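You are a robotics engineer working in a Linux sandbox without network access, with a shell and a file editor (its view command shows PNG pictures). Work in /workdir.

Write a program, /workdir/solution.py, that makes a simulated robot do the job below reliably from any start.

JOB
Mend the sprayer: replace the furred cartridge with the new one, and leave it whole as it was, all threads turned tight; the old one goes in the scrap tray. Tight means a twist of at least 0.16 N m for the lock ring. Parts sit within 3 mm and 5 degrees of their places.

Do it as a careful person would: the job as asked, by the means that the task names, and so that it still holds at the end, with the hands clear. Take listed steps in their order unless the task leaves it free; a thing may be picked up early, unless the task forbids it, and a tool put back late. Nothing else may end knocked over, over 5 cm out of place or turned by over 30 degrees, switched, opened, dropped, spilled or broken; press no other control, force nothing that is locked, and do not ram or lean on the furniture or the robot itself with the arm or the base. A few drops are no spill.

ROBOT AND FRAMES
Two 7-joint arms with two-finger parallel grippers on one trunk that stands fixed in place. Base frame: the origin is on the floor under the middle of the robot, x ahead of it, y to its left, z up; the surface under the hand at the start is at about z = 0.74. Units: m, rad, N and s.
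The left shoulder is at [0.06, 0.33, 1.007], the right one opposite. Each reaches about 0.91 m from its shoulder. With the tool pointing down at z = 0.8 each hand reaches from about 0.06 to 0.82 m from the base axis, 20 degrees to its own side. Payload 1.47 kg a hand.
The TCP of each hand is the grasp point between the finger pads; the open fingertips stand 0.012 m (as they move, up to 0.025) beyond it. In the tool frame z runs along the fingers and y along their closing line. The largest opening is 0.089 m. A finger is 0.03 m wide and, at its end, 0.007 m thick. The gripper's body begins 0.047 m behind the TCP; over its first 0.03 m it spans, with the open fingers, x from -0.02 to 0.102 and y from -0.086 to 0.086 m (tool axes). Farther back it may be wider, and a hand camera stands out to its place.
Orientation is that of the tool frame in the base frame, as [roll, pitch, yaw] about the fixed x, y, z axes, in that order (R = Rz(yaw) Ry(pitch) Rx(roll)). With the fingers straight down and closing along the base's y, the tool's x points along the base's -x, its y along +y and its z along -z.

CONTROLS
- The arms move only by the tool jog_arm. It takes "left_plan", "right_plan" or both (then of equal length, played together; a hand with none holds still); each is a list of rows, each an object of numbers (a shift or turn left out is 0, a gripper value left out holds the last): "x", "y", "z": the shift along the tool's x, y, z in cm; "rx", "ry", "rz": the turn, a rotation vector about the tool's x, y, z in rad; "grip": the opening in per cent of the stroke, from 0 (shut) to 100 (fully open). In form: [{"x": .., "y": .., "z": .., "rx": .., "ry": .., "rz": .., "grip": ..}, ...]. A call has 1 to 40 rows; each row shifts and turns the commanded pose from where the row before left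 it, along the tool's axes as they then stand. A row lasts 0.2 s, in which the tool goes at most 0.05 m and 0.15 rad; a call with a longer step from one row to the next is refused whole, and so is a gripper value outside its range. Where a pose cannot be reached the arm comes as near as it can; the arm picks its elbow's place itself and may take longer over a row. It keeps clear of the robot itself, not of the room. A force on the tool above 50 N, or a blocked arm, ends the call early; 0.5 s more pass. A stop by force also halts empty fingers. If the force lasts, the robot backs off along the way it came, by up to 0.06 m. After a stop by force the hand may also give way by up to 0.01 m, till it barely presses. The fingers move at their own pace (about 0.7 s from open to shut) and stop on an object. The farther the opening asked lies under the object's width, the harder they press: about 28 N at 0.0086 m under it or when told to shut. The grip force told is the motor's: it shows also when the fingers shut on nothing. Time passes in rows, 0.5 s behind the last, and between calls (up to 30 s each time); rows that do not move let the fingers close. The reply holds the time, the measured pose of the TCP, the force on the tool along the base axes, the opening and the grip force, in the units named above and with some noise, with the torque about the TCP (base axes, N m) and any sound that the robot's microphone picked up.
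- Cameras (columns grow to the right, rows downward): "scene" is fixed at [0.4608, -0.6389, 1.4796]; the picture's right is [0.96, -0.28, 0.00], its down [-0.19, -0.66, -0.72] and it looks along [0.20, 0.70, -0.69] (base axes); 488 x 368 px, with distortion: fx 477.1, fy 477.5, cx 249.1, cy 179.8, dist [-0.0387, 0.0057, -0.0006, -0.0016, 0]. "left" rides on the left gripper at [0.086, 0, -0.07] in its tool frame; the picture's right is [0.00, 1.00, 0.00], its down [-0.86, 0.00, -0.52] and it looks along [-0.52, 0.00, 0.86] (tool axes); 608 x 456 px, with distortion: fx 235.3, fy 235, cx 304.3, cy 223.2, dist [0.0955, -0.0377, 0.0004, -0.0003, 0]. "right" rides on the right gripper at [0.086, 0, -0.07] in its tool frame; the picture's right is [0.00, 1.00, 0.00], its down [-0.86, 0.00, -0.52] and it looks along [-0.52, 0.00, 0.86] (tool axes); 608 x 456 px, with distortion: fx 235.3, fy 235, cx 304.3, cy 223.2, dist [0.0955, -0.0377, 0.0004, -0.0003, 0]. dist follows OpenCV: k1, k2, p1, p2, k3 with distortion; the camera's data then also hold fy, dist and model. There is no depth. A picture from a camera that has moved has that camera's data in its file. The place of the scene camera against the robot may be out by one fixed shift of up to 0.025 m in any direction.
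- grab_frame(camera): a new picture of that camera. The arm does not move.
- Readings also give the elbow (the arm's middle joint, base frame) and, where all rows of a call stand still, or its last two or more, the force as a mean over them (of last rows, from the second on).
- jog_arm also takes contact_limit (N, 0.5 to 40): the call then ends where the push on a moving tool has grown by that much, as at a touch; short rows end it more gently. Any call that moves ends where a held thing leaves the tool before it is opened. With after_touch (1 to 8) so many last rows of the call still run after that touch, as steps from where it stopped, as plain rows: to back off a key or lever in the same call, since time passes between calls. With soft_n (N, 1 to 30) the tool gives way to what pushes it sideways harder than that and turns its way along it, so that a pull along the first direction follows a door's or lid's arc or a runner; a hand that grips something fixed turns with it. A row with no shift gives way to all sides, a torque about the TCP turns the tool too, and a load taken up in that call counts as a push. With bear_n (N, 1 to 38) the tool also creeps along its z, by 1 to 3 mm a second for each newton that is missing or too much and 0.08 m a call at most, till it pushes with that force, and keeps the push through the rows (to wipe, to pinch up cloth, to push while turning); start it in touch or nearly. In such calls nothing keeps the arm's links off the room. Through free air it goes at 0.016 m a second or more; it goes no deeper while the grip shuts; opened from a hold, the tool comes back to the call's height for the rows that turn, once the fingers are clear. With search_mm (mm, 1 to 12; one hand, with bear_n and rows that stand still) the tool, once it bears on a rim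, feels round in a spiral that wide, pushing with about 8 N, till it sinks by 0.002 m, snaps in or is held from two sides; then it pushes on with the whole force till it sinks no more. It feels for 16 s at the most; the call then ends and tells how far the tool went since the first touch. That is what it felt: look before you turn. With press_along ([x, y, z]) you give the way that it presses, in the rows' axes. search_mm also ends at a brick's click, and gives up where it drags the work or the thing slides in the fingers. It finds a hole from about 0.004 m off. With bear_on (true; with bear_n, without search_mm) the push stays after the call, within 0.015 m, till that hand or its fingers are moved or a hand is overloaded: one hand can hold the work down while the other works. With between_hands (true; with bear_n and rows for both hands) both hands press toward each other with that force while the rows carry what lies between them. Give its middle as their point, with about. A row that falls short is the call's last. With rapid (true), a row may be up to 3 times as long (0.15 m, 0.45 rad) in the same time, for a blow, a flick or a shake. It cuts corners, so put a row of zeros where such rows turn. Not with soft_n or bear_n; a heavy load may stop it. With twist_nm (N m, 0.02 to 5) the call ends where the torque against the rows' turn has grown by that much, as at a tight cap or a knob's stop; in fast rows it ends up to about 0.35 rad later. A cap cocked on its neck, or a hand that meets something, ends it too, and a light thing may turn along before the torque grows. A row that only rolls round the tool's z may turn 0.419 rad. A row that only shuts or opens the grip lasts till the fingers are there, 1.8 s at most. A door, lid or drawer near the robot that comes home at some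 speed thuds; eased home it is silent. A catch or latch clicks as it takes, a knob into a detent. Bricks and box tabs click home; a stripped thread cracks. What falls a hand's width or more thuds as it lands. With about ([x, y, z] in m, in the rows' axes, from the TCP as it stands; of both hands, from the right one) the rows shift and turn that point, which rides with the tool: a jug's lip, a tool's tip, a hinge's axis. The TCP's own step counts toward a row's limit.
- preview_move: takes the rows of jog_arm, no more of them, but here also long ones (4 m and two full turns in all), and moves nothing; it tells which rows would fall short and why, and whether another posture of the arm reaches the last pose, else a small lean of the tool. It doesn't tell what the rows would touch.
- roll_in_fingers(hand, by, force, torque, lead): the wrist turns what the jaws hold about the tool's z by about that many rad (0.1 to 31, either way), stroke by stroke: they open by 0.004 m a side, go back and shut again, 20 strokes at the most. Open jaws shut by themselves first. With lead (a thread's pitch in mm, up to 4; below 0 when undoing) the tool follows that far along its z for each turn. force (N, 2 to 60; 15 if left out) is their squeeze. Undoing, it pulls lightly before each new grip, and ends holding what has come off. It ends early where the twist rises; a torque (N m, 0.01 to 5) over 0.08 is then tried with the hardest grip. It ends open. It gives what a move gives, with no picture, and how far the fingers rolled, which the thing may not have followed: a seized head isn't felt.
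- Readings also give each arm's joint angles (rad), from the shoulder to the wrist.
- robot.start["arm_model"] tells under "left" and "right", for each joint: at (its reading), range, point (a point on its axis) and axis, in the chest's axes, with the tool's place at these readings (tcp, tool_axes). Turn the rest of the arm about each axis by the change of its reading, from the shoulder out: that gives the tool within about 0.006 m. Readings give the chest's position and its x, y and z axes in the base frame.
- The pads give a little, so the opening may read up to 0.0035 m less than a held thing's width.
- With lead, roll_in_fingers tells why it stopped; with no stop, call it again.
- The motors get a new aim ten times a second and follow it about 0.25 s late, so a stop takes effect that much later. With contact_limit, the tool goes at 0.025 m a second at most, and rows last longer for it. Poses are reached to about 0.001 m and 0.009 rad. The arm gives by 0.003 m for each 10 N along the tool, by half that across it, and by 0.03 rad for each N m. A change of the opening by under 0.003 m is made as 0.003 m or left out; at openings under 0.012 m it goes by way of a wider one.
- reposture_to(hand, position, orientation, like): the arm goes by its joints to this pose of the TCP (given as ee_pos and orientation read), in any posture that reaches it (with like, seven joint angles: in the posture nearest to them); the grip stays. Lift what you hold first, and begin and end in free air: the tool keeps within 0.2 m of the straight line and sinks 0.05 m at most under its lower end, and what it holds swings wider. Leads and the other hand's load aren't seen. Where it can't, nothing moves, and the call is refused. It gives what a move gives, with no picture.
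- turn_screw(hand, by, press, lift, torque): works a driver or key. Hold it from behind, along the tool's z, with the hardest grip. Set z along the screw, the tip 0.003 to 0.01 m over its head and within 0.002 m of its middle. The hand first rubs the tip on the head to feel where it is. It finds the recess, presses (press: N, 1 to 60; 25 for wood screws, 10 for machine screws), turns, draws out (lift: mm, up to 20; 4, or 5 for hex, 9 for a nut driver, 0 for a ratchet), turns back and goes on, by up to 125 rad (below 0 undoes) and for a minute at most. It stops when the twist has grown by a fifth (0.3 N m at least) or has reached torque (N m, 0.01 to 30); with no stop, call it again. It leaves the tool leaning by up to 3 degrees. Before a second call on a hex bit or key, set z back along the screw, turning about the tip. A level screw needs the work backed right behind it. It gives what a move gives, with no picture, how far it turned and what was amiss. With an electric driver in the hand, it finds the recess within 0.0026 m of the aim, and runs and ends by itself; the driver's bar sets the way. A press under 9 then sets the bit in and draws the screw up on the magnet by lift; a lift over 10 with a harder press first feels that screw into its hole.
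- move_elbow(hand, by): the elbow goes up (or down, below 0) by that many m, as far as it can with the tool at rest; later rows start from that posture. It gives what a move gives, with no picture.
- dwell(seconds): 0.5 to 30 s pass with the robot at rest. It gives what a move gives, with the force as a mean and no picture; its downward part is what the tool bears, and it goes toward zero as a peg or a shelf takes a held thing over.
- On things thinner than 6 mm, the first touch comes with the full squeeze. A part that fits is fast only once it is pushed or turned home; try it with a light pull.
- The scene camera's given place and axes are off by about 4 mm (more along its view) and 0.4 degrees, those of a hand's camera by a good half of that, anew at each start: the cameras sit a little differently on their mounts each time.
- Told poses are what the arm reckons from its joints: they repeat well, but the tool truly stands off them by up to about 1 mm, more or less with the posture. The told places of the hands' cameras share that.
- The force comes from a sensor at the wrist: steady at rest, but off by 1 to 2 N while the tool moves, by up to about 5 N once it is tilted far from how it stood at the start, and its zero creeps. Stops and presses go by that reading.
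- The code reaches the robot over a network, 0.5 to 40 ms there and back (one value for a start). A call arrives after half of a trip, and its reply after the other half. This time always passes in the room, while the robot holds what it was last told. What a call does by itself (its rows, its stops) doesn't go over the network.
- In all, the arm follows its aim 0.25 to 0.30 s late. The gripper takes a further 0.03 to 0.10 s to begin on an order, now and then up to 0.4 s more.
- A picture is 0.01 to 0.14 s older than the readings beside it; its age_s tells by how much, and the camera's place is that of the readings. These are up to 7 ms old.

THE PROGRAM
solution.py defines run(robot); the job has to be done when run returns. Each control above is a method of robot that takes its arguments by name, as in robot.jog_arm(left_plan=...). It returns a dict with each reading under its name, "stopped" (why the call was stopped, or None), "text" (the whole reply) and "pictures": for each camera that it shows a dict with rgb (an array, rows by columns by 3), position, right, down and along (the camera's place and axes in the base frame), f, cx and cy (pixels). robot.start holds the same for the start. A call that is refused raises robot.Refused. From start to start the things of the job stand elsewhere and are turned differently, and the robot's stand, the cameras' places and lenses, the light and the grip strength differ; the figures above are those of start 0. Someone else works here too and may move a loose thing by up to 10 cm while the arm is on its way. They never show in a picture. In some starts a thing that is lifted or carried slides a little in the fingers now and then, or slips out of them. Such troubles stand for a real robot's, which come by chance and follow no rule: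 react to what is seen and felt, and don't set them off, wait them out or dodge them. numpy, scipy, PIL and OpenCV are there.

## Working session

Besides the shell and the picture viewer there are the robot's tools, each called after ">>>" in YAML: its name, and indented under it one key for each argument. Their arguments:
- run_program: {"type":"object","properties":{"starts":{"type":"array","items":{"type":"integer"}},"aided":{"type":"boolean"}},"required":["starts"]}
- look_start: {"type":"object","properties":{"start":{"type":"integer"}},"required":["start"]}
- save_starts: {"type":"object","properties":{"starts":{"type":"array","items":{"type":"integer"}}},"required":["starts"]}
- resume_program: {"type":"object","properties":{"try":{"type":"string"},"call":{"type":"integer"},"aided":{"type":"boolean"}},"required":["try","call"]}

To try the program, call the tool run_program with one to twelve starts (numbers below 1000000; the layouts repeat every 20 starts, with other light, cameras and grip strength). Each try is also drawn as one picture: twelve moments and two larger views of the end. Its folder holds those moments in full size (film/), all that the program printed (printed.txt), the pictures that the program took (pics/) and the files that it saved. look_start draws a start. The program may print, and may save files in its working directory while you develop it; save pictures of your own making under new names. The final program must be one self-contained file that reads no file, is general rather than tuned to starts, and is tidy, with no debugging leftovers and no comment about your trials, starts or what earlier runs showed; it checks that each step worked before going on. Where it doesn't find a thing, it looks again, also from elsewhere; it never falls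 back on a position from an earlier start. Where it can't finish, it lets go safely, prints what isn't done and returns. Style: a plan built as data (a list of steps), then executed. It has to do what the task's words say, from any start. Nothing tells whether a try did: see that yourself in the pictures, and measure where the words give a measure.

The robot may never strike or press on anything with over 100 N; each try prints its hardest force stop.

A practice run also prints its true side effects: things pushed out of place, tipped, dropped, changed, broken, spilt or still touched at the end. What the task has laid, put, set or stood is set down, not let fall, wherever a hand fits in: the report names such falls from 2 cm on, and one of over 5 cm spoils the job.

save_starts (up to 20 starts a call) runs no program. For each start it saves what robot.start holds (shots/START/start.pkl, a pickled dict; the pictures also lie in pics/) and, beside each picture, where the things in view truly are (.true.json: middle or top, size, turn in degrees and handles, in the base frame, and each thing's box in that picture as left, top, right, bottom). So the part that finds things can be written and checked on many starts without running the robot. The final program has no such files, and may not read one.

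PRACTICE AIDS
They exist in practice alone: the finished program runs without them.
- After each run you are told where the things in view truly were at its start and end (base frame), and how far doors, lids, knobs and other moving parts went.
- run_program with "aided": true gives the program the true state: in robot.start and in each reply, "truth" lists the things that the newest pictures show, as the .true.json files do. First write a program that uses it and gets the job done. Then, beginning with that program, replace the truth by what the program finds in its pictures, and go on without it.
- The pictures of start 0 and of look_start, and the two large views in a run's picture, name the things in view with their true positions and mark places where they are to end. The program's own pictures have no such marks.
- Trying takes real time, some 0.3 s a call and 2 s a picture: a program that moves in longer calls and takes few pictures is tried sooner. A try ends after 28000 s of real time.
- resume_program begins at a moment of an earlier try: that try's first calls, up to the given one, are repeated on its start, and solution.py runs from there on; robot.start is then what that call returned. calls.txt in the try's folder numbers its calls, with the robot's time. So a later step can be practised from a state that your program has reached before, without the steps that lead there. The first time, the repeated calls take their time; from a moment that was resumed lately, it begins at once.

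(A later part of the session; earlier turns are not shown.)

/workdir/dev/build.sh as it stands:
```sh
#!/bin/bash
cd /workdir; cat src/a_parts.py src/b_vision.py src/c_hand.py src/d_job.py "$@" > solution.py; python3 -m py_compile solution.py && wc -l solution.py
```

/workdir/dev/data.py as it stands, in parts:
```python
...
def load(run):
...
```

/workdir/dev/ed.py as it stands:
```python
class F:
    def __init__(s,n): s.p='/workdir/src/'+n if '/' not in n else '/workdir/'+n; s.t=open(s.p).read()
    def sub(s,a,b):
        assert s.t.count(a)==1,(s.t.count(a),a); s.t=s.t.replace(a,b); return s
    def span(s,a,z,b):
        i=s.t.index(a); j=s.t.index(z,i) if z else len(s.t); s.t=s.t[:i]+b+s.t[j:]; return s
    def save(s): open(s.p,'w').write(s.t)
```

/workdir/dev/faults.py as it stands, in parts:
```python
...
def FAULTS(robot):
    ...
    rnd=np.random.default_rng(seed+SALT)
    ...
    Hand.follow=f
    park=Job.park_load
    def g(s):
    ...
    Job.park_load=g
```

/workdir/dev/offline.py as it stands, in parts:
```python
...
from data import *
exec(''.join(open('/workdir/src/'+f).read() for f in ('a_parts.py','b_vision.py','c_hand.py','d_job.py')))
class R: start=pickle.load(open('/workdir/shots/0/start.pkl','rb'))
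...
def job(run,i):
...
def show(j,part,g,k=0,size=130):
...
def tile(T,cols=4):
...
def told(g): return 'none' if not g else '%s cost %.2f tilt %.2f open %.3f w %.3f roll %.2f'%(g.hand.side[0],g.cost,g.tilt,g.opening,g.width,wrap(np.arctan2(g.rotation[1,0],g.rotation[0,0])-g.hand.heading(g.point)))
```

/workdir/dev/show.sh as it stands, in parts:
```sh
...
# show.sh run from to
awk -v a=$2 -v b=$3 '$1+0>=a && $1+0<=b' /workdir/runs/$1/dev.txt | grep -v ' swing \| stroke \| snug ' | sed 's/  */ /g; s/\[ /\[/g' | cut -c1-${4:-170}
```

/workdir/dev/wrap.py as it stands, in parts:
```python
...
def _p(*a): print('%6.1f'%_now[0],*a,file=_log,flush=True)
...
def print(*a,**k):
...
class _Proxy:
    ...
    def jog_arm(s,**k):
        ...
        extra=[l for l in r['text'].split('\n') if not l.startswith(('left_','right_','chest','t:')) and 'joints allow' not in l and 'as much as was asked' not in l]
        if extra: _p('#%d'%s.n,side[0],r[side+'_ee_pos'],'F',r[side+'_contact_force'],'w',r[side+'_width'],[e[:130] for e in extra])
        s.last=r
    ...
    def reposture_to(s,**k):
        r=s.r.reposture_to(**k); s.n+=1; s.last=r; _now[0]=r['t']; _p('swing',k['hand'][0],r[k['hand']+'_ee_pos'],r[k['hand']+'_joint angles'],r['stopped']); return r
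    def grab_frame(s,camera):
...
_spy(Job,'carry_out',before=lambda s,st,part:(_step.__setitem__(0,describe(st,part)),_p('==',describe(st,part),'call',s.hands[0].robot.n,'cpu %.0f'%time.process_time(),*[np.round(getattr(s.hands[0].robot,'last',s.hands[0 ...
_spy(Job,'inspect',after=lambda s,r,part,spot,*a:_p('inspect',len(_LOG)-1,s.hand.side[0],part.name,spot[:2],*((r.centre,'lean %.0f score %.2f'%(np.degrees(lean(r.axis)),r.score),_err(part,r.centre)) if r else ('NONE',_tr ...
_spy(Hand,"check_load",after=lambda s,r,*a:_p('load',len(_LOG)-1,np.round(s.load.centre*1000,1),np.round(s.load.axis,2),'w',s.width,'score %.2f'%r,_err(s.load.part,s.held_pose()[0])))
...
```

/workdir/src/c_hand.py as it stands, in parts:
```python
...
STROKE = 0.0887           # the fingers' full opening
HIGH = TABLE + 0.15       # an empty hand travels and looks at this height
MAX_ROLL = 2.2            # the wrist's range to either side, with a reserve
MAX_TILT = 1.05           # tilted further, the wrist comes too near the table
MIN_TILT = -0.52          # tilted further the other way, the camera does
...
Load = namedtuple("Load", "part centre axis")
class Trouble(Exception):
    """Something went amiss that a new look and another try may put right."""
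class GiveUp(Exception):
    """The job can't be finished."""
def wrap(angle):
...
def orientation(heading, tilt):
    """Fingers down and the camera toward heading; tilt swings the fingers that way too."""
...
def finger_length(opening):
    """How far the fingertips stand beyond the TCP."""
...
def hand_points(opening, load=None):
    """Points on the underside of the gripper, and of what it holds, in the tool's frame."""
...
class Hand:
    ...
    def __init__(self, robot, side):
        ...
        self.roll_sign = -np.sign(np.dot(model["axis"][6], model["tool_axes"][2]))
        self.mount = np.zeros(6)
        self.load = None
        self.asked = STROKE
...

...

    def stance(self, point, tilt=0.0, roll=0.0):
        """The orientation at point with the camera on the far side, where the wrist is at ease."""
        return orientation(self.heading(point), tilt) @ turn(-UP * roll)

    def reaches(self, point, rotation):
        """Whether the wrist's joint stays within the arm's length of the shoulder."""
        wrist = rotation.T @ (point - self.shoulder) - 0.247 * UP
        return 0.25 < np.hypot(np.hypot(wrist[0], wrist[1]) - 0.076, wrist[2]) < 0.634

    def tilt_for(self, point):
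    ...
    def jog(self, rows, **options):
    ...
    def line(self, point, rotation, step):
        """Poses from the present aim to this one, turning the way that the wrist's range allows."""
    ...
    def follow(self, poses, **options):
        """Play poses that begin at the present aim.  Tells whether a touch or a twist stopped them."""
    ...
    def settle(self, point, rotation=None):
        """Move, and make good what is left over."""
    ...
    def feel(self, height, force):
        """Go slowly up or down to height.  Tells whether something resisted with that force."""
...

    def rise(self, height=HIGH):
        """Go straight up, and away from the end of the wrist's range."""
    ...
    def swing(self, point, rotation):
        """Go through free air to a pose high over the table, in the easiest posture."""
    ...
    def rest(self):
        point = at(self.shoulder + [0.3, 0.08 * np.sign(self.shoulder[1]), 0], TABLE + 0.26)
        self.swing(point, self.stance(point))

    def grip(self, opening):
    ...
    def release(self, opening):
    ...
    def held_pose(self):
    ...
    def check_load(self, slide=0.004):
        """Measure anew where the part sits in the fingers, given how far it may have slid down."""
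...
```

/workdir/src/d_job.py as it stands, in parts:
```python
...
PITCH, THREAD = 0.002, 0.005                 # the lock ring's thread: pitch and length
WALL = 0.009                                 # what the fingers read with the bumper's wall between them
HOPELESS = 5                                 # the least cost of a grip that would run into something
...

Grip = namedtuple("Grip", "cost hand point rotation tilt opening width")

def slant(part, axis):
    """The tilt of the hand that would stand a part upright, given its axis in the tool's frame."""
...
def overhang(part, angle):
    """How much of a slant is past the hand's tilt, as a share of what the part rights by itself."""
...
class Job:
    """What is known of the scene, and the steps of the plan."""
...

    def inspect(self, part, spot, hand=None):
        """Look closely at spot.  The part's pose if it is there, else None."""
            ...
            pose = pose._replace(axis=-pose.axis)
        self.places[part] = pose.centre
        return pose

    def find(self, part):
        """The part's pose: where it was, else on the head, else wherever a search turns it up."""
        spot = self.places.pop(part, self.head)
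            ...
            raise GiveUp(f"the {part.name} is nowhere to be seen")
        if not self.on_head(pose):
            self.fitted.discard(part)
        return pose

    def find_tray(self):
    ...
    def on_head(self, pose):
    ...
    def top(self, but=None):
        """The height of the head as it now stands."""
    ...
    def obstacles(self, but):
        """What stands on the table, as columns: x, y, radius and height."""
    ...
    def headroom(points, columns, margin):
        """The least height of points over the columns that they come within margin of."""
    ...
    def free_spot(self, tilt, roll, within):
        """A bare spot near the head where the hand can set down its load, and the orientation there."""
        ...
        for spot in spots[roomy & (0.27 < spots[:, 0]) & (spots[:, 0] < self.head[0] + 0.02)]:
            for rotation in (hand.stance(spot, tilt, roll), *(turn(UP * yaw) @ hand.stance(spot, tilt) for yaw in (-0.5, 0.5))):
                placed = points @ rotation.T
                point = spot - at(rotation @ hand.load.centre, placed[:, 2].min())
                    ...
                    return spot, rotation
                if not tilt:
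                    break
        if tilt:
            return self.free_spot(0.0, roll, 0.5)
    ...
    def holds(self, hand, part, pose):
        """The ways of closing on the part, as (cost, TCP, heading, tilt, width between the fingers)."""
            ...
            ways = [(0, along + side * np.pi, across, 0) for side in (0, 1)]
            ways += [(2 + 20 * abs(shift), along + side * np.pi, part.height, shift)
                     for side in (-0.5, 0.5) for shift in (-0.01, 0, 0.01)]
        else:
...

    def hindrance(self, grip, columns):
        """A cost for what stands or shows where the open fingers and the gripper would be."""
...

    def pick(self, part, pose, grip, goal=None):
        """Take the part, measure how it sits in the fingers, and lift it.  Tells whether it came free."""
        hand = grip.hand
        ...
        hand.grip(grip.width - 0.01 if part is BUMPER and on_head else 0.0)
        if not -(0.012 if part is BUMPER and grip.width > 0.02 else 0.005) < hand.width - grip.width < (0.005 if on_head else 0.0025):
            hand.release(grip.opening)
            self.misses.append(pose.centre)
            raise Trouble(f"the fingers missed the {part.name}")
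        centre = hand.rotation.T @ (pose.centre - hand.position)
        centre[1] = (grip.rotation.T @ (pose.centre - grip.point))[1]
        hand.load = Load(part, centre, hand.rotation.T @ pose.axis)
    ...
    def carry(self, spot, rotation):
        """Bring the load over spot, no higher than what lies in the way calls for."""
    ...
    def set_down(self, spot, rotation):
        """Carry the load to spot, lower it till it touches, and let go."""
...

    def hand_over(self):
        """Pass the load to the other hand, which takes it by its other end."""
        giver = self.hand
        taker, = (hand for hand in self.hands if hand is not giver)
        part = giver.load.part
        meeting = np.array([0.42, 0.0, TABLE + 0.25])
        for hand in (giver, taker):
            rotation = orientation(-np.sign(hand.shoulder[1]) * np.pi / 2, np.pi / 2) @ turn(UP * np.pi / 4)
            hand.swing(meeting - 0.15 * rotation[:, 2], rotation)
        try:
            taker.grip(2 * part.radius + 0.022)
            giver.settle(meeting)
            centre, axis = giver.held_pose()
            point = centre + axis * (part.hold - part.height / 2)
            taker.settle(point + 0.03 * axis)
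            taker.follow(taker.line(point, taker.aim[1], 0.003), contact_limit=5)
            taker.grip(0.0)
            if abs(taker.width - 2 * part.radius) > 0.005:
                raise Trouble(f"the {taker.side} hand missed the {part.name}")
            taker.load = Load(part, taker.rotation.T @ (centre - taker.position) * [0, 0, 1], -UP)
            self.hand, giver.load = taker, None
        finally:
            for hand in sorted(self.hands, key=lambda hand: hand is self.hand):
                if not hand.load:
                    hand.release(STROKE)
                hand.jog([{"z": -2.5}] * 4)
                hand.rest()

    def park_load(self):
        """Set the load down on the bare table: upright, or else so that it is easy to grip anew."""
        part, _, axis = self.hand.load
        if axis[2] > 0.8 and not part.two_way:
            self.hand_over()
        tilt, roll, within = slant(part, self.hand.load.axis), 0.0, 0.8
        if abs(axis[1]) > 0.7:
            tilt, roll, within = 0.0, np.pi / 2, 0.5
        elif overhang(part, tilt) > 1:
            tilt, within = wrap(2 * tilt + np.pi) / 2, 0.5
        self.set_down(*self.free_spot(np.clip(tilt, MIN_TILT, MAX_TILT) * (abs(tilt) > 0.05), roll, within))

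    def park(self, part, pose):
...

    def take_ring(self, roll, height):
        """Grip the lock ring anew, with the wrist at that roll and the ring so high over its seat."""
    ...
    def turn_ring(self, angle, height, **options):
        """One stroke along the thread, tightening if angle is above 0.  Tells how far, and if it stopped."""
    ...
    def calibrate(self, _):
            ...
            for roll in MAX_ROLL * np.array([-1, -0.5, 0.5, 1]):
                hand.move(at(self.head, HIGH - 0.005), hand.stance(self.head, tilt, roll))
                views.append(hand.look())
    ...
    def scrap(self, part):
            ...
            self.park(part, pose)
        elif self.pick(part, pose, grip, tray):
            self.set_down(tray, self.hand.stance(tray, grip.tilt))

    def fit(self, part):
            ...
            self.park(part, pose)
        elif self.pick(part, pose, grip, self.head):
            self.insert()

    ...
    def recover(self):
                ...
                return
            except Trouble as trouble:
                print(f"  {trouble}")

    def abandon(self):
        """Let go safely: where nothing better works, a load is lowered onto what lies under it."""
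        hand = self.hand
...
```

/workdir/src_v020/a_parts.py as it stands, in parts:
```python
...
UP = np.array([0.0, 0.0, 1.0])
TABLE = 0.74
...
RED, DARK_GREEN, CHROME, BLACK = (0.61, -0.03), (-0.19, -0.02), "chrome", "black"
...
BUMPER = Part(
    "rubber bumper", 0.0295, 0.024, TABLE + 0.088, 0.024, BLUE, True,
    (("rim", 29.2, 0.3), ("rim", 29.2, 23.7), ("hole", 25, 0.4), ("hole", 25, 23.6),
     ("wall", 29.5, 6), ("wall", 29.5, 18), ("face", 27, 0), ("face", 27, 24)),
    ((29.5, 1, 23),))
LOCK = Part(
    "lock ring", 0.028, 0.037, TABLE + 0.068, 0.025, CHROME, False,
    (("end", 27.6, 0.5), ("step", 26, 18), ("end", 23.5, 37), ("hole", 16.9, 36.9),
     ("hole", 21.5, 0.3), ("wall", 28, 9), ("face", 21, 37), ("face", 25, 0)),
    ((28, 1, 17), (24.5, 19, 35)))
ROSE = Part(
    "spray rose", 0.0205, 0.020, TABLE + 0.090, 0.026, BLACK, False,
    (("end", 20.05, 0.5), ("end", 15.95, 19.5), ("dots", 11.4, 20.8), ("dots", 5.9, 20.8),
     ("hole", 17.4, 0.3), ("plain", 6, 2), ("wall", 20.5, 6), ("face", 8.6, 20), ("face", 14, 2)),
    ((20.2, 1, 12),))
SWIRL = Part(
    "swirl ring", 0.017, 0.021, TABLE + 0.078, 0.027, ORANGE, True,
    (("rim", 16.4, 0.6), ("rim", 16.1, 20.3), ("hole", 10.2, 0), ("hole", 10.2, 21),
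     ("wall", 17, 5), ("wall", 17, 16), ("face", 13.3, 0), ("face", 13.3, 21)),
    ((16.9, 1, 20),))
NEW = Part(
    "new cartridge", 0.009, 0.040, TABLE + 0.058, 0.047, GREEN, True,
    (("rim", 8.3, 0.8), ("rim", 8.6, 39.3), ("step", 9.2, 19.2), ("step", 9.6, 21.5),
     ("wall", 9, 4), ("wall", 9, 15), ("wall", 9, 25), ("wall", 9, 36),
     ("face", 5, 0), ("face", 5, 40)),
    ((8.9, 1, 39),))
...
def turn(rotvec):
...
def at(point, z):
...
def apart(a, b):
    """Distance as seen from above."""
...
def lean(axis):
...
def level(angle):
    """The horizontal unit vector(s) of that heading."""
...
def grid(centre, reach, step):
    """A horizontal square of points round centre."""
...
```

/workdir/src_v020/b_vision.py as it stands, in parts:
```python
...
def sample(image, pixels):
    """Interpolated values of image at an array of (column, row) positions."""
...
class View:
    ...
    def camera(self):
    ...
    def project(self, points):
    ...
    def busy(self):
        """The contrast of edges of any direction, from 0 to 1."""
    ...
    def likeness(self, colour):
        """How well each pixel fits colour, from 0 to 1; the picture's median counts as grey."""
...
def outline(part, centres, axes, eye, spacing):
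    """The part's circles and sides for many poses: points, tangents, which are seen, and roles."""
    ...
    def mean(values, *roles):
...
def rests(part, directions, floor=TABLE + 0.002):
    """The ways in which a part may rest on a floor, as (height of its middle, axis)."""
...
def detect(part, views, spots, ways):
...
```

View /workdir/pics/v.png

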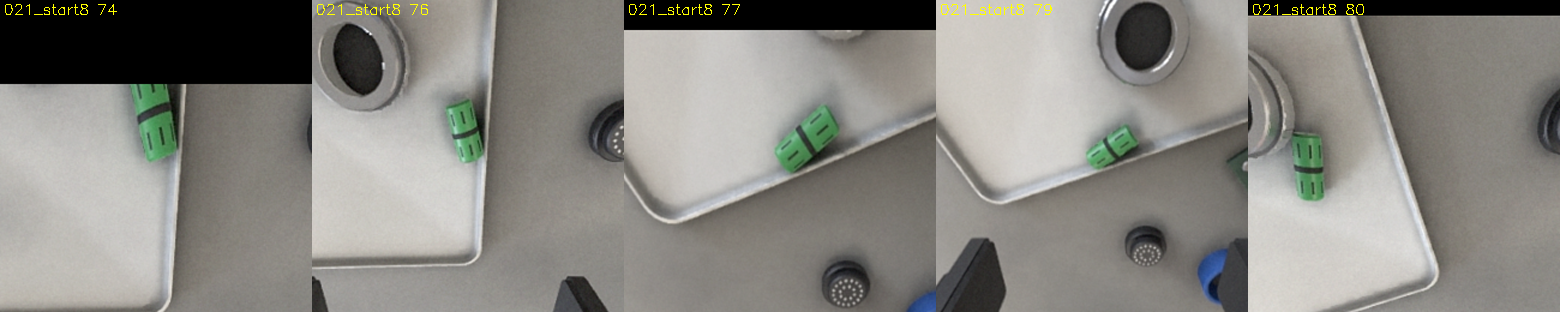

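```bash
cd /workdir; python3 - <<'E'
import sys; sys.path.insert(0,'dev')
from ed import F
h=F('c_hand.py')
h.sub('''        self.mount = np.zeros(6)
''','''        self.home = at(self.shoulder + [0.3, 0.12 * np.sign(self.shoulder[1]), 0], TABLE + 0.26)
        self.mount = np.zeros(6)
''')
h.sub('''        """Whether the wrist's joint stays within the arm's length of the shoulder."""
        wrist = rotation.T @ (point - self.shoulder) - 0.247 * UP
        return 0.25 < np.hypot(np.hypot(wrist[0], wrist[1]) - 0.076, wrist[2]) < 0.634
''','''        """Whether the wrist stays within the arm's length, and the hand off the other one's home."""
        wrist = rotation.T @ (point - self.shoulder) - 0.247 * UP
        length = np.hypot(np.hypot(wrist[0], wrist[1]) - 0.076, wrist[2])
        return 0.2 < length < 0.634 and apart(point, self.home * [1, -1, 1]) > 0.25
''')
h.sub('''        point = at(self.shoulder + [0.3, 0.08 * np.sign(self.shoulder[1]), 0], TABLE + 0.26)
        self.swing(point, self.stance(point))
''','''        self.swing(self.home, self.stance(self.home))
''')
h.sub('''    def rise(self''','''    def feel_round(self):
        """Bearing down lightly, feel in a small spiral for the way in."""
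        down = (self.rotation.T @ -UP).tolist()
        self.jog([{"z": 0.0}] * 3, bear_n=8, search_mm=4, press_along=down)
        self.aim = self.position, self.rotation

    def rise(self''')
h.sub('''        """The orientation at point with the camera on the far side, where the wrist is at ease."""
        return orientation(self.heading(point), tilt) @ turn(-UP * roll)
''','''        """The orientation at point with the camera on the far side, or swung round from there."""
        return orientation(self.heading(point) + roll, tilt)
''').sub("def stance(self, point, tilt=0.0, roll=0.0)","def stance(self, point, tilt=0.0, roll=0.0)").save()

f=F('d_job.py')
f.sub("hand.stance(self.head, tilt, roll))","hand.stance(self.head, tilt) @ turn(-UP * roll))")
f.sub('"cost hand point rotation tilt opening width"','"cost hand point rotation tilt roll opening width"')
f.sub('''            for rotation in (hand.stance(spot, tilt, roll), *(turn(UP * yaw) @ hand.stance(spot, tilt) for yaw in (-0.5, 0.5))):
''','''            for swung in (0, -0.5, 0.5) if tilt else (roll,):
                rotation = hand.stance(spot, tilt, swung)
''').sub('''                if not tilt:
                    break
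''','')
f.sub("for shift in (-0.01, 0, 0.01)]","for shift in (-0.014, -0.008, 0, 0.008, 0.014)]").sub("2 + 20 * abs(shift)","1.5 + 20 * abs(shift)")
f.span('''    def hindrance''','''    def pick''','''    def edges_round(self, part, pose):
        """Where the last view from above shows edges, but for the part's own and the flat plate's."""
        view = self.close_up[0]
        harmless = (view.likeness(DARK_GREEN) > 0.5).astype(np.uint8)
        shape = outline(part, pose.centre[None], pose.axis[None], view.camera()[0], 0.1)[0][0]
        cv2.fillConvexPoly(harmless, cv2.convexHull(view.project(shape).astype(np.int32)), 1)
        return (view.busy() > 0.5) * np.float32(1 - cv2.dilate(harmless, np.ones((7, 7))))

    def hindrance(self, grip, columns, edges):
        """A cost for what stands where the gripper would be, or shows where the fingers would close."""
        room = self.headroom(grip.point + hand_points(grip.opening) @ grip.rotation.T, columns, 0.003)
        swept = np.stack(np.meshgrid(np.linspace(-0.018, 0.018, 13),
                                     np.outer([-1, 1], np.linspace(grip.width / 2, grip.opening / 2 + 0.009, 7)),
                                     finger_length(grip.width) - np.arange(4) * 0.008), -1)
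        swept = grip.point + swept.reshape(-1, 3) @ grip.rotation.T
        low = swept[swept[:, 2] < TABLE + 0.018] * [1, 1, 0] + UP * (TABLE + 0.01)
        share = sample(edges, self.close_up[0].project(low)).mean() if len(low) else 0
        return (room < 0.002) * (HOPELESS - 50 * room) + 3.5 * np.tanh(8 * share)

    def grips(self, hand, part, pose, goal):
        """The grips that this hand can reach, and bring to goal if there is one."""
        columns, edges = self.obstacles(part), self.edges_round(part, pose)
        for cost, point, heading, tilt, width in self.holds(hand, part, pose):
            rotation, roll = orientation(heading, tilt), wrap(heading - hand.heading(point))
            ends = [(point, rotation), (at(point, HIGH), rotation)]
            if goal is not None:
                ends.append((at(goal, HIGH), hand.stance(goal, tilt, roll)))
            if abs(roll) > MAX_ROLL + 0.4 or not all(hand.reaches(*end) for end in ends):
                continue
            if goal is None and abs(pose.axis[2]) < 0.7 and width != part.height:
                cost += 0.3 * abs(tilt) + min(overhang(part, slant(part, rotation.T @ pose.axis)), 1.5)
            else:
                cost += 2 * abs(tilt) + (tilt < 0)
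            cost += 0.2 * abs(roll) + (abs(roll) > MAX_ROLL) + 0.3 * (hand is not self.worker)
            cost += 1.5 * sum(tried.hand is hand and apart(tried.point, point) < 0.008
                              and np.linalg.norm(tried.rotation - rotation) < 0.4 for tried in self.tried)
            for narrow, gap in enumerate((0.015 if width == WALL else 0.022, 0.01)):
                grip = Grip(cost + 0.5 * narrow, hand, point, rotation, tilt, roll, min(width + gap, STROKE), width)
                if not self.on_head(pose):
                    grip = grip._replace(cost=grip.cost + self.hindrance(grip, columns, edges))
                yield grip

    def best_grip(self, part, pose, goal=None, hands=None):
        """The cheapest grip.  One that is to serve as far as a goal has to be free of obstacles."""
        grips = [grip for hand in hands or self.hands for grip in self.grips(hand, part, pose, goal)
                 if goal is None or grip.cost < HOPELESS]
        return min(grips, key=lambda grip: grip.cost, default=None)

''')
f.sub('''        """Take the part, measure how it sits in the fingers, and lift it.  Tells whether it came free."""''',
'''        """Take the part and see how it sits in the fingers.  Gives the grip, or None if the part is fast."""''')
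f.sub('''        if not -(0.012 if part is BUMPER and grip.width > 0.02 else 0.005) < hand.width - grip.width < (0.005 if on_head else 0.0025):
''','''        give = 0.045 if part is BUMPER and grip.width != WALL else 0.005
        if not grip.width - give < hand.width < grip.width + (0.005 if on_head else 0.0012):
''')
f.sub('''                hand.release(grip.opening)
                return False
            self.fitted.discard(part)
        return True
''','''                hand.release(grip.opening)
                return None
            self.fitted.discard(part)
        return grip
''')
f.span('''    def hand_over(self''','''    def take_ring''','''    def hand_over(self):
        """Pass the load to the other hand, which takes it by its other end."""
        giver = self.hand
        taker, = (hand for hand in self.hands if hand is not giver)
        part = giver.load.part
        meeting = np.array([0.42, 0.0, TABLE + 0.25])
        for hand in (taker, giver):
            rotation = orientation(-np.sign(hand.shoulder[1]) * np.pi / 2, np.pi / 2) @ turn(UP * np.pi / 4)
            hand.swing(meeting - (0.15 if hand is giver else 0.25) * rotation[:, 2], rotation)
        try:
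            taker.grip(2 * part.radius + 0.022)
            giver.settle(meeting)
            centre, axis = giver.held_pose()
            point = centre + axis * (part.hold - part.height / 2)
            taker.settle(point + 0.03 * axis)
            taker.follow(taker.line(point, taker.aim[1], 0.003), contact_limit=5)
            taker.grip(0.0)
            if abs(taker.width - 2 * part.radius) > 0.0025:
                raise Trouble(f"the {taker.side} hand missed the {part.name}")
            taker.load = Load(part, taker.rotation.T @ (centre - taker.position) * [0, 0, 1], -UP)
            self.hand, giver.load = taker, None
        finally:
            self.places[part] = meeting
            idle = giver if self.hand is taker else taker
            idle.release(STROKE)
            idle.jog([{"z": -2.5}] * 4)
            idle.rest()
        point = meeting + [0, 0.1 * np.sign(taker.shoulder[1]), 0]
        taker.swing(point, taker.stance(point))

    def park_load(self):
        """Set the load down on the bare table: upright, or else so that it is easy to grip anew."""
        part, _, axis = self.hand.load
        tilt, roll, within = slant(part, axis), 0.0, 0.8
        if abs(axis[1]) > 0.7:
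            tilt, roll, within = 0.0, np.pi / 2, 0.5
        elif overhang(part, tilt) > 1:
            tilt, within = wrap(4 * tilt) / 4, 0.5
        self.set_down(*self.free_spot(np.clip(tilt, MIN_TILT, MAX_TILT) * (abs(tilt) > 0.05), roll, within))

    def park(self, part, pose):
        """Move the part to the bare table, and turn it over if it stands on its head."""
        grip = self.best_grip(part, pose)
        if not grip:
            raise GiveUp(f"the {part.name} is out of reach")
        if self.pick(part, pose, grip):
            if self.hand.load.axis[2] > 0.997 and not part.two_way:
                self.hand_over()
            self.park_load()
        elif part is LOCK:
            self.turn_ring(-2 * MAX_ROLL, THREAD)
        else:
            raise Trouble(f"the {part.name} doesn't come off")

    def insert(self, grip):
        """Lower the load straight onto the head, the wrist as it was at the grip, and let go."""
        hand = self.hand
        part, axis = hand.load.part, self.axis[hand]
        tilt = slant(part, hand.load.axis)
        rotation = hand.stance(axis, tilt if abs(tilt) > 0.03 else 0, grip.roll)
        self.carry(axis, rotation)
        if hand.check_load(0.016) < 0.2 or lean(hand.held_pose()[1]) > 0.06:
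            raise Trouble(f"the {part.name} has shifted in the fingers")
        offset = rotation @ hand.load.centre - UP * part.height / 2
        hand.settle(at(axis, self.top() + 0.006) - offset, rotation)
        depth = part.seat + (THREAD if part is LOCK else 0) - 0.003 - offset[2]
        if part is BUMPER:
            depth = self.top() + 0.001 + finger_length(hand.width)
        if hand.feel(depth, 10) and hand.position[2] > depth + 0.005 and part is not BUMPER:
            hand.feel_round()
            hand.feel(depth, 10)
        if hand.position[2] > depth + 0.005:
            hand.check_load(0.03)
            if hand.held_pose()[0][2] - part.height / 2 > (self.top() + part.seat) / 2:
                raise Trouble(f"the {part.name} doesn't go in")
        hand.release(hand.width + (0.013 if part is BUMPER else 0.022))
        hand.rise()

''')
f.sub('''        elif self.pick(part, pose, grip, tray):
            self.set_down(tray, self.hand.stance(tray, grip.tilt))''','''        elif grip := self.pick(part, pose, grip, tray):
            self.set_down(tray, self.hand.stance(tray, grip.tilt, grip.roll))
        else:
            raise Trouble(f"the {part.name} doesn't come out")''')
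f.sub('''        elif self.pick(part, pose, grip, self.head):
            self.insert()''','''        else:
            self.insert(self.pick(part, pose, grip, self.head))''')
f.sub('''        if not self.on_head(pose):
            self.fitted.discard(part)
        return pose
''','''        if not self.on_head(pose):
            self.fitted.discard(part)
        return pose
''')
f.sub('''        self.places[part] = pose.centre
        return pose
''','''        self.places[part] = pose.centre
        if apart(pose.centre, spot) > 0.015 and closer:
            return self.inspect(part, pose.centre, hand, False)
        return pose
''').sub("def inspect(self, part, spot, hand=None):","def inspect(self, part, spot, hand=None, closer=True):")
f.sub('''            except Trouble as trouble:
                print(f"  {trouble}")

    def abandon''','''            except Trouble as trouble:
                print(f"  {trouble}")
        raise GiveUp(f"the {self.hand.side} hand doesn't get free")

    def abandon''')
f.save()
w=F('dev/wrap.py')
w.sub("        r=s.r.reposture_to(**k); s.n+=1;","""        try: r=s.r.reposture_to(**k)
        except s.Refused as e: _p('REFUSED',k['hand'],k['position'],str(e)[:300]); raise
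        s.n+=1;""").sub("[e[:130] for e in extra]","[e[:200] for e in extra]").sub("lambda s,r,part,spot,*a:_p('inspect'","lambda s,r,part,spot,*a:_p('inspect'").save()
w=F('dev/faults.py')
w.span("    park=Job.park_load",None,'''    pick=Job.pick
    def g(s,part,*a):
        r=pick(s,part,*a); h=s.hand
        if r and (part,'flip') in todo and _step[0].startswith('take'): todo.remove((part,'flip')); h.load=h.load._replace(axis=-h.load.axis); _p('FLIP')
        if r and (part,'aim') in todo and _step[0].startswith('fit'):
            todo.remove((part,'aim')); true=s.axis[h]; s.axis[h]=true+0.003*level(rnd.uniform(0,6.3)); _p('AIM',s.axis[h]-true); undo.append((h,true))
        return r
    Job.pick=g; undo=[]; insert=Job.insert
    def i(s,grip):
        try: insert(s,grip)
        finally:
            while undo: h,t=undo.pop(); s.axis[h]=t
    Job.insert=i
''').save()
E
cat > dev/t10.py <<'E'
from offline import *
T=[]
for run,i,part in (('020_start3',96,SWIRL),('020_start6',103,SWIRL),('020_start15',85,NEW),('020_start9',90,NEW),('021_start8',77,NEW),('021_start9',82,NEW),('021_start3',116,ROSE),('021_start3',96,SWIRL)):
    j,L=job('/workdir/runs/'+run,i); t=time.time()
    spot=j.places[part]
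    pose=max(detect(part,j.close_up,grid(spot,0.036,0.003),rests(part,12)),key=score_of)
    if part.two_way and pose.axis[2]<0: pose=pose._replace(axis=-pose.axis)
    t=time.time(); g=j.best_grip(part,pose); print(run,pose.axis,'%.2f'%pose.score,told(g),'|',told(j.best_grip(part,pose,j.head,[j.worker])),'%.1f'%(time.time()-t))
    e=j.edges_round(part,pose); j.close_up[0].picture['rgb'][e>0,2]=255
    T.append(show(j,part,g))
tile(T)
E
cd dev; python3 t10.py
```

```text
020_start3 [-0.  0.  1.] 0.87 r cost 0.90 tilt 0.00 open 0.056 w 0.034 roll 0.96 | l cost 1.57 tilt 0.50 open 0.056 w 0.034 roll -1.28 0.6
020_start6 [-0.03  0.34  0.94] 0.87 l cost 2.78 tilt 0.40 open 0.056 w 0.034 roll -1.60 | l cost 2.78 tilt 0.40 open 0.056 w 0.034 roll -1.60 0.4
020_start15 [-0.91  0.42  0.02] 0.70 l cost 3.10 tilt 0.20 open 0.062 w 0.040 roll -1.56 | l cost 3.10 tilt 0.20 open 0.062 w 0.040 roll -1.56 0.6
020_start9 [0.98 0.19 0.01] 0.73 l cost 2.78 tilt 0.10 open 0.062 w 0.040 roll -0.93 | l cost 2.78 tilt 0.10 open 0.062 w 0.040 roll -0.93 0.5
021_start8 [ 1.   -0.06  0.03] 0.71 r cost 2.09 tilt 1.05 open 0.040 w 0.018 roll -0.97 | l cost 2.56 tilt 0.00 open 0.040 w 0.018 roll 0.35 0.5
021_start9 [1.   0.02 0.01] 0.64 l cost 2.56 tilt -0.52 open 0.040 w 0.018 roll 0.42 | l cost 2.50 tilt 0.00 open 0.040 w 0.018 roll 0.43 0.6
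021_start3 [ 0.  0. -1.] 0.65 l cost 3.07 tilt 0.00 open 0.063 w 0.041 roll 1.92 | l cost 3.07 tilt 0.00 open 0.063 w 0.041 roll 1.92 0.6
021_start3 [-0.  0.  1.] 0.84 l cost 1.20 tilt 0.00 open 0.056 w 0.034 roll -1.92 | l cost 1.20 tilt 0.00 open 0.056 w 0.034 roll -1.92 0.6
```

View /workdir/pics/v.png

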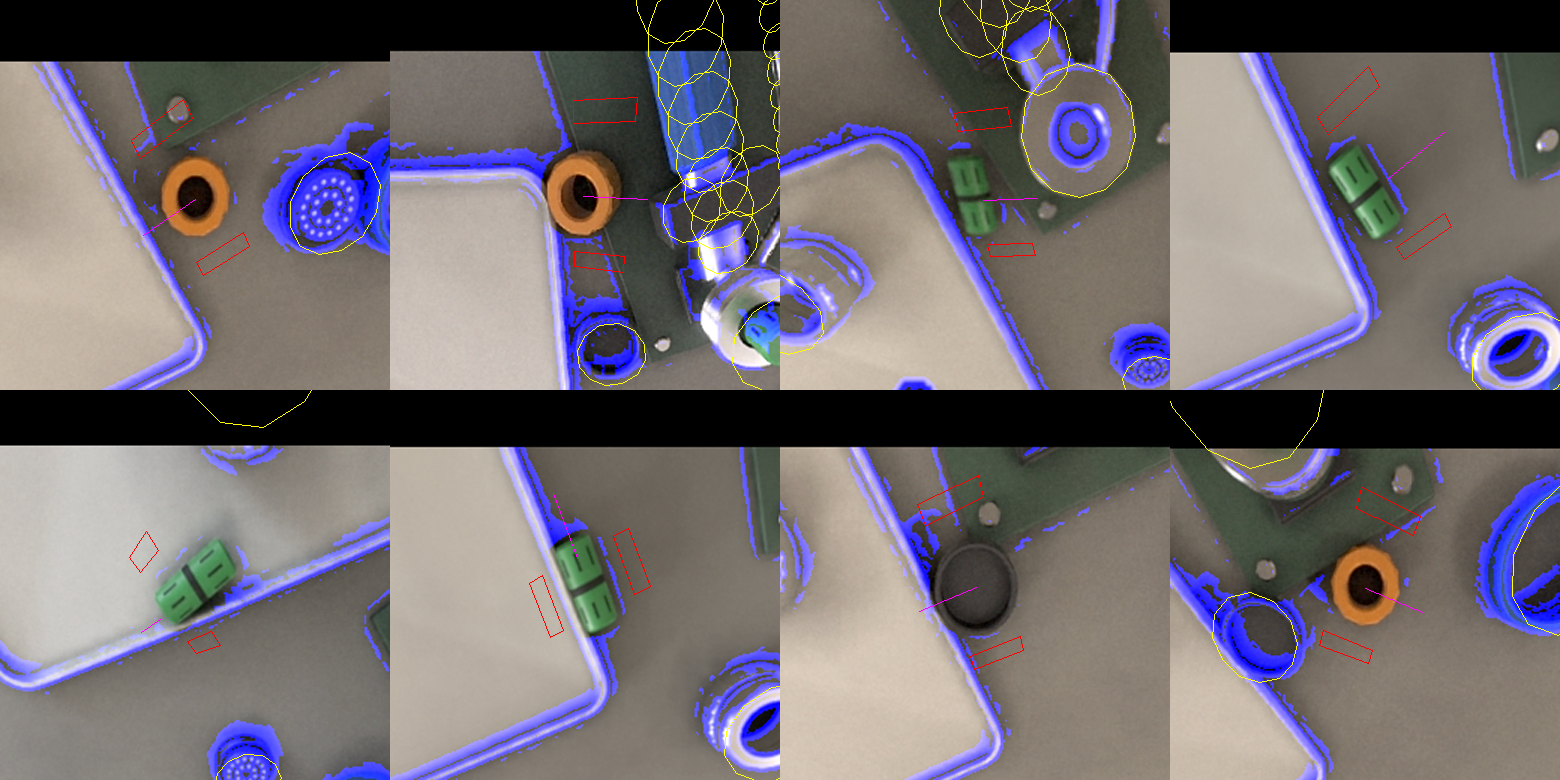

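```bash
cd /workdir; python3 - <<'E'
import sys; sys.path.insert(0,'dev')
from ed import F
f=F('d_job.py')
f.span('''    def hindrance''','''    def grips''','''    def hindrance(self, grip, columns, edges, length):
        """A cost for what stands where the gripper would be, or shows within length of the fingers' way."""
        room = self.headroom(grip.point + hand_points(grip.opening) @ grip.rotation.T, columns, 0.003)
        closing = grip.rotation[:, 1]
        across = np.outer([-1, 1], np.linspace(grip.width / 2 - 0.002, grip.opening / 2 + 0.009, 9)).ravel()
        swept = np.outer(across, closing) + np.outer(np.linspace(-length, length, 19), np.cross(UP, closing))[:, None]
        swept += at(grip.point + 0.015 * grip.rotation[:, 2], TABLE + 0.01)
        share = sample(edges, self.close_up[0].project(swept)).mean()
        return (room < 0.002) * (HOPELESS - 50 * room) + 3.5 * np.tanh(12 * share)

''')
f.sub("(view.busy() > 0.5)","(view.busy() > 0.75)")
f.sub('''            if goal is None and abs(pose.axis[2]) < 0.7 and width != part.height:
''','''            crosswise = abs(pose.axis[2]) < 0.7 and width != part.height
            if crosswise and goal is None:
''')
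f.sub('''            for narrow, gap in enumerate((0.015 if width == WALL else 0.022, 0.01)):
''','''            length = 0.04 if crosswise else 0.018     # a rim that hugs a lying part shows only past its ends
            for narrow, gap in enumerate((0.015 if width == WALL else 0.022, 0.01)):
''').sub("self.hindrance(grip, columns, edges))","self.hindrance(grip, columns, edges, length))")
f.save()
E
cd dev; python3 t10.py
```

```text
020_start3 [-0.  0.  1.] 0.87 r cost 0.57 tilt 0.00 open 0.056 w 0.034 roll 0.96 | l cost 1.30 tilt 0.50 open 0.056 w 0.034 roll -0.96 0.7
020_start6 [-0.03  0.34  0.94] 0.87 l cost 1.22 tilt 0.00 open 0.056 w 0.034 roll 1.92 | l cost 1.22 tilt 0.00 open 0.056 w 0.034 roll 1.92 0.4
020_start15 [-0.91  0.42  0.02] 0.70 l cost 2.64 tilt 0.20 open 0.062 w 0.040 roll -1.56 | l cost 2.64 tilt 0.20 open 0.062 w 0.040 roll -1.56 0.4
020_start9 [0.98 0.19 0.01] 0.73 l cost 2.05 tilt 0.10 open 0.062 w 0.040 roll -0.94 | l cost 2.05 tilt 0.10 open 0.062 w 0.040 roll -0.94 0.5
021_start8 [ 1.   -0.06  0.03] 0.71 r cost 3.00 tilt 1.05 open 0.040 w 0.018 roll -0.97 | l cost 2.68 tilt 0.00 open 0.040 w 0.018 roll 0.35 0.5
021_start9 [1.   0.02 0.01] 0.64 l cost 2.57 tilt -0.52 open 0.040 w 0.018 roll 0.42 | l cost 2.53 tilt 0.00 open 0.040 w 0.018 roll 0.43 0.5
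021_start3 [ 0.  0. -1.] 0.65 r cost 1.03 tilt 0.00 open 0.063 w 0.041 roll 0.96 | l cost 1.93 tilt 0.00 open 0.063 w 0.041 roll 1.92 0.6
021_start3 [-0.  0.  1.] 0.84 l cost 0.38 tilt 0.00 open 0.056 w 0.034 roll -1.92 | l cost 0.38 tilt 0.00 open 0.056 w 0.034 roll -1.92 0.6
```

View /workdir/pics/v.png

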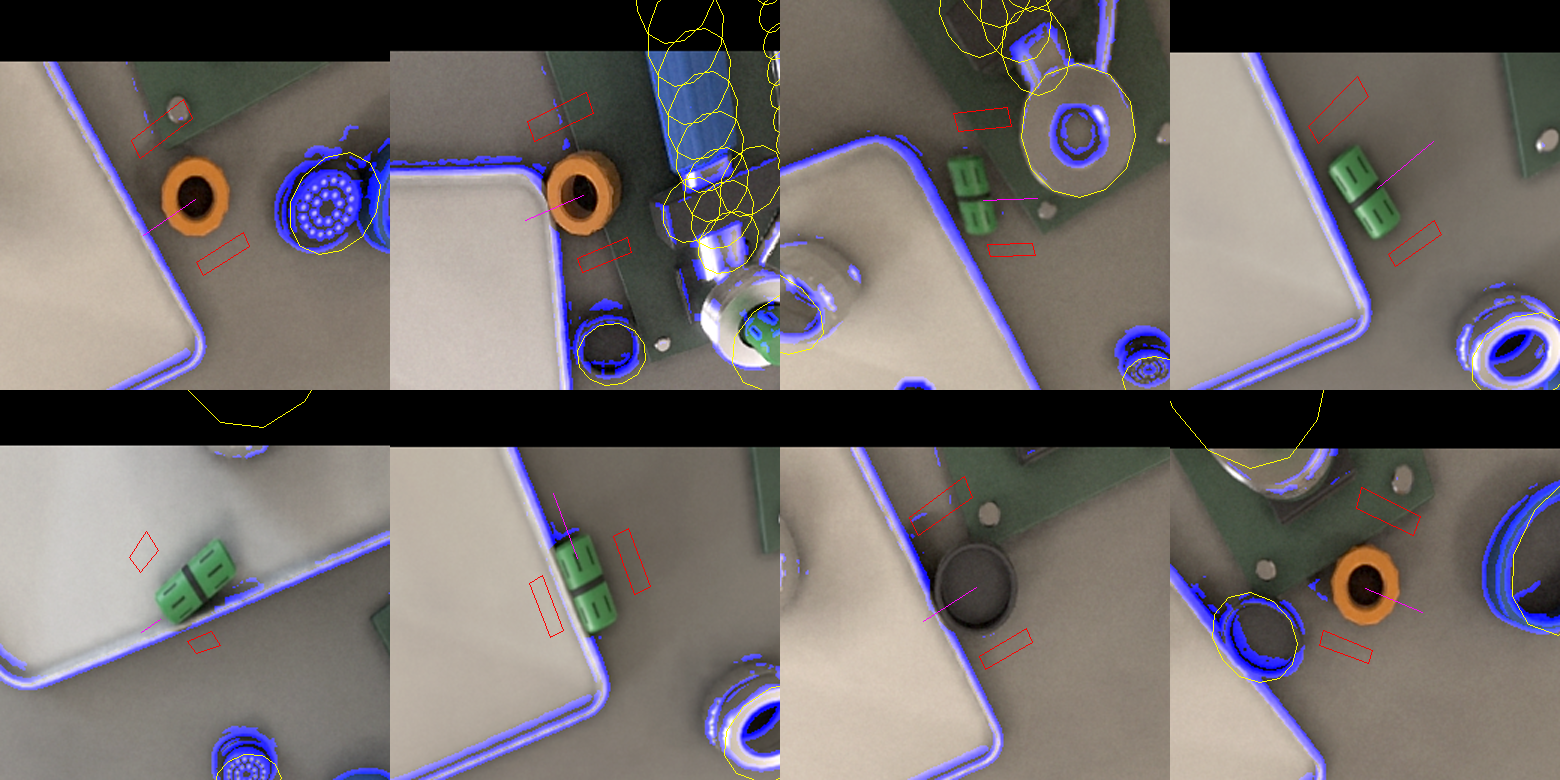

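```bash
cd /workdir; python3 - <<'E'
import sys; sys.path.insert(0,'dev')
from ed import F
f=F('d_job.py'); f.sub("1.5 + 20 * abs(shift)","1 + 20 * abs(shift)").sub("3.5 * np.tanh(12 * share)","4 * np.tanh(300 * length * share)".replace("300 * length","600 * length")).save()
E
cd dev; cat > t11.py <<'E'
from offline import *
T=[]
for run,i,part in (('021_start8',77,NEW),('021_start9',82,NEW),('020_start15',85,NEW),('021_start8',91,NEW)):
    j,L=job('/workdir/runs/'+run,i)
    pose=max(detect(part,j.close_up,grid(j.places[part],0.036,0.003),rests(part,12)),key=score_of)
    G=sorted((g for h in j.hands for g in j.grips(h,part,pose,None)),key=lambda g:g.cost)
    print(run,told([g for g in G if g.width<0.03][0]),'|',told([g for g in G if g.width>0.03][0])); T.append(show(j,part,G[0],size=80))
tile(T)
E
python3 t11.py
```

```text
021_start8 r cost 4.43 tilt 1.05 open 0.040 w 0.018 roll -0.97 | l cost 2.85 tilt 0.30 open 0.050 w 0.040 roll 1.90
021_start9 l cost 3.93 tilt -0.52 open 0.040 w 0.018 roll 0.42 | l cost 2.23 tilt 0.00 open 0.062 w 0.040 roll 2.03
020_start15 l cost 4.31 tilt 1.05 open 0.040 w 0.018 roll -0.01 | l cost 2.14 tilt 0.20 open 0.062 w 0.040 roll -1.56
021_start8 l cost 11.14 tilt -0.52 open 0.040 w 0.018 roll -0.21 | l cost 1.56 tilt 0.00 open 0.062 w 0.040 roll 1.39
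```

View /workdir/pics/v.png

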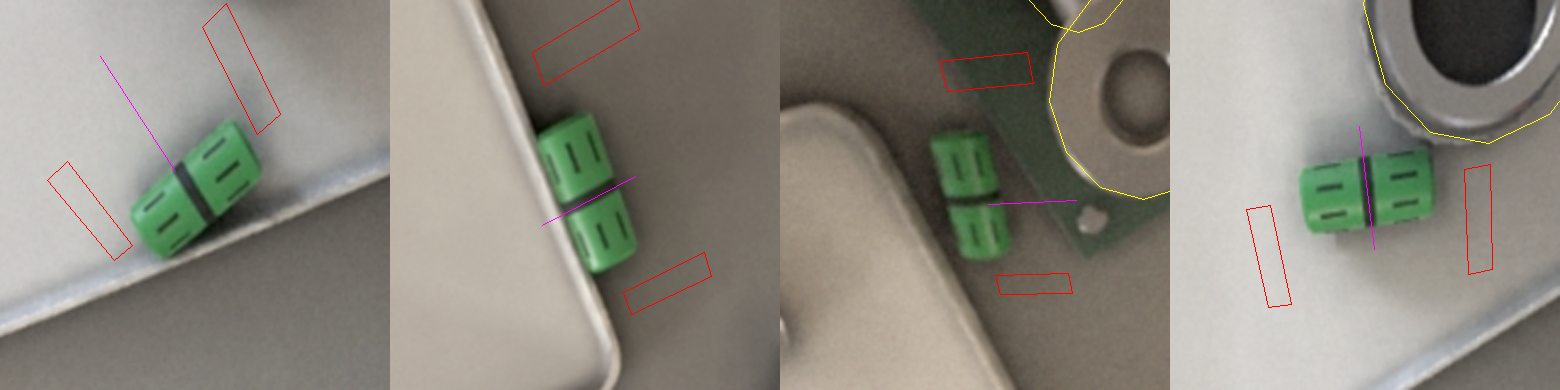

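```bash
cd /workdir; cat > dev/cfg.py <<'E'
SALT=2; COUNT=6
CHOICES=[(p,'aim') for p in (NEW,SWIRL,ROSE,LOCK)]+[(p,'flip') for p in (ROSE,LOCK)]
E
dev/build.sh dev/wrap.py dev/faults.py dev/cfg.py
```

```text
1404 solution.py
```

>>> run_program:
  starts: [10,7,16]
  aided: true

```text
start 10: the program ran to its end; ended at 1012 s after 615 calls; force stops 0; side effects: none; picture: runs/022_start10/film.png
truly, at the start (base frame, m): new cartridge middle [0.577, 0.262, 0.764], turned -83.0 degrees; spray rose middle [0.57, 0.08, 0.84], turned -90.0 degrees; lock ring middle [0.57, 0.08, 0.827], turned -90.0 degrees; rubber bumper middle [0.57, 0.08, 0.84], turned -90.0 degrees; spray scrap top [0.59, -0.16, 0.744], turned -90.0 degrees; scrap tray middle [0.59, -0.16, 0.755], turned -90.0 degrees
truly, at the end (base frame, m): spray rose middle [0.57, 0.08, 0.84], turned -96.0 degrees; lock ring middle [0.57, 0.08, 0.827], turned 22.0 degrees; rubber bumper middle [0.57, 0.08, 0.84], turned -90.0 degrees; furred cartridge middle [0.588, -0.16, 0.764], turned -107.0 degrees; spray scrap top [0.59, -0.16, 0.744], turned -90.0 degrees; white parts tray middle [0.632, 0.35, 0.746], turned -83.0 degrees; scrap tray middle [0.59, -0.16, 0.755], turned -90.0 degrees
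The sprayer is mended.

start 7: the program ran to its end; ended at 990 s after 593 calls; force stops 0; side effects: none; picture: runs/022_start7/film.png
truly, at the start (base frame, m): new cartridge middle [0.613, 0.191, 0.764], turned -114.0 degrees; spray rose middle [0.67, -0.02, 0.84], turned -90.0 degrees; lock ring middle [0.67, -0.02, 0.827], turned -90.0 degrees; rubber bumper middle [0.67, -0.02, 0.84], turned -90.0 degrees; spray scrap top [0.69, -0.26, 0.744], turned -90.0 degrees; scrap tray middle [0.69, -0.26, 0.755], turned -90.0 degrees
truly, at the end (base frame, m): new cartridge middle [0.67, -0.019, 0.818], turned -119.0 degrees; swirl ring middle [0.671, -0.02, 0.829], turned -90.0 degrees; spray rose middle [0.67, -0.019, 0.84], turned -90.0 degrees; lock ring middle [0.67, -0.02, 0.827], turned -28.0 degrees; rubber bumper middle [0.67, -0.02, 0.84], turned -88.0 degrees; furred cartridge middle [0.689, -0.258, 0.764], turned -111.0 degrees; spray scrap top [0.69, -0.26, 0.744], turned -90.0 degrees
The sprayer is mended.

start 16: the program ran to its end; ended at 929 s after 561 calls; force stops 0; side effects: none; picture: runs/022_start16/film.png
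truly, at the start (base frame, m): new cartridge middle [0.539, 0.316, 0.764], turned -100.0 degrees; spray rose middle [0.57, 0.13, 0.84], turned -90.0 degrees; lock ring middle [0.57, 0.13, 0.827], turned -90.0 degrees; rubber bumper middle [0.57, 0.13, 0.84], turned -90.0 degrees; spray scrap top [0.59, -0.11, 0.744], turned -90.0 degrees; white parts tray middle [0.617, 0.383, 0.746], turned -100.0 degrees; scrap tray middle [0.59, -0.11, 0.755], turned -90.0 degrees
truly, at the end (base frame, m): spray rose middle [0.57, 0.13, 0.84], turned -91.0 degrees; lock ring middle [0.57, 0.13, 0.827], turned 23.0 degrees; rubber bumper middle [0.57, 0.13, 0.84], turned -87.0 degrees; furred cartridge middle [0.589, -0.11, 0.764], turned -112.0 degrees; spray scrap top [0.59, -0.11, 0.744], turned -90.0 degrees; white parts tray middle [0.617, 0.383, 0.746], turned -100.0 degrees
The sprayer is mended.
```

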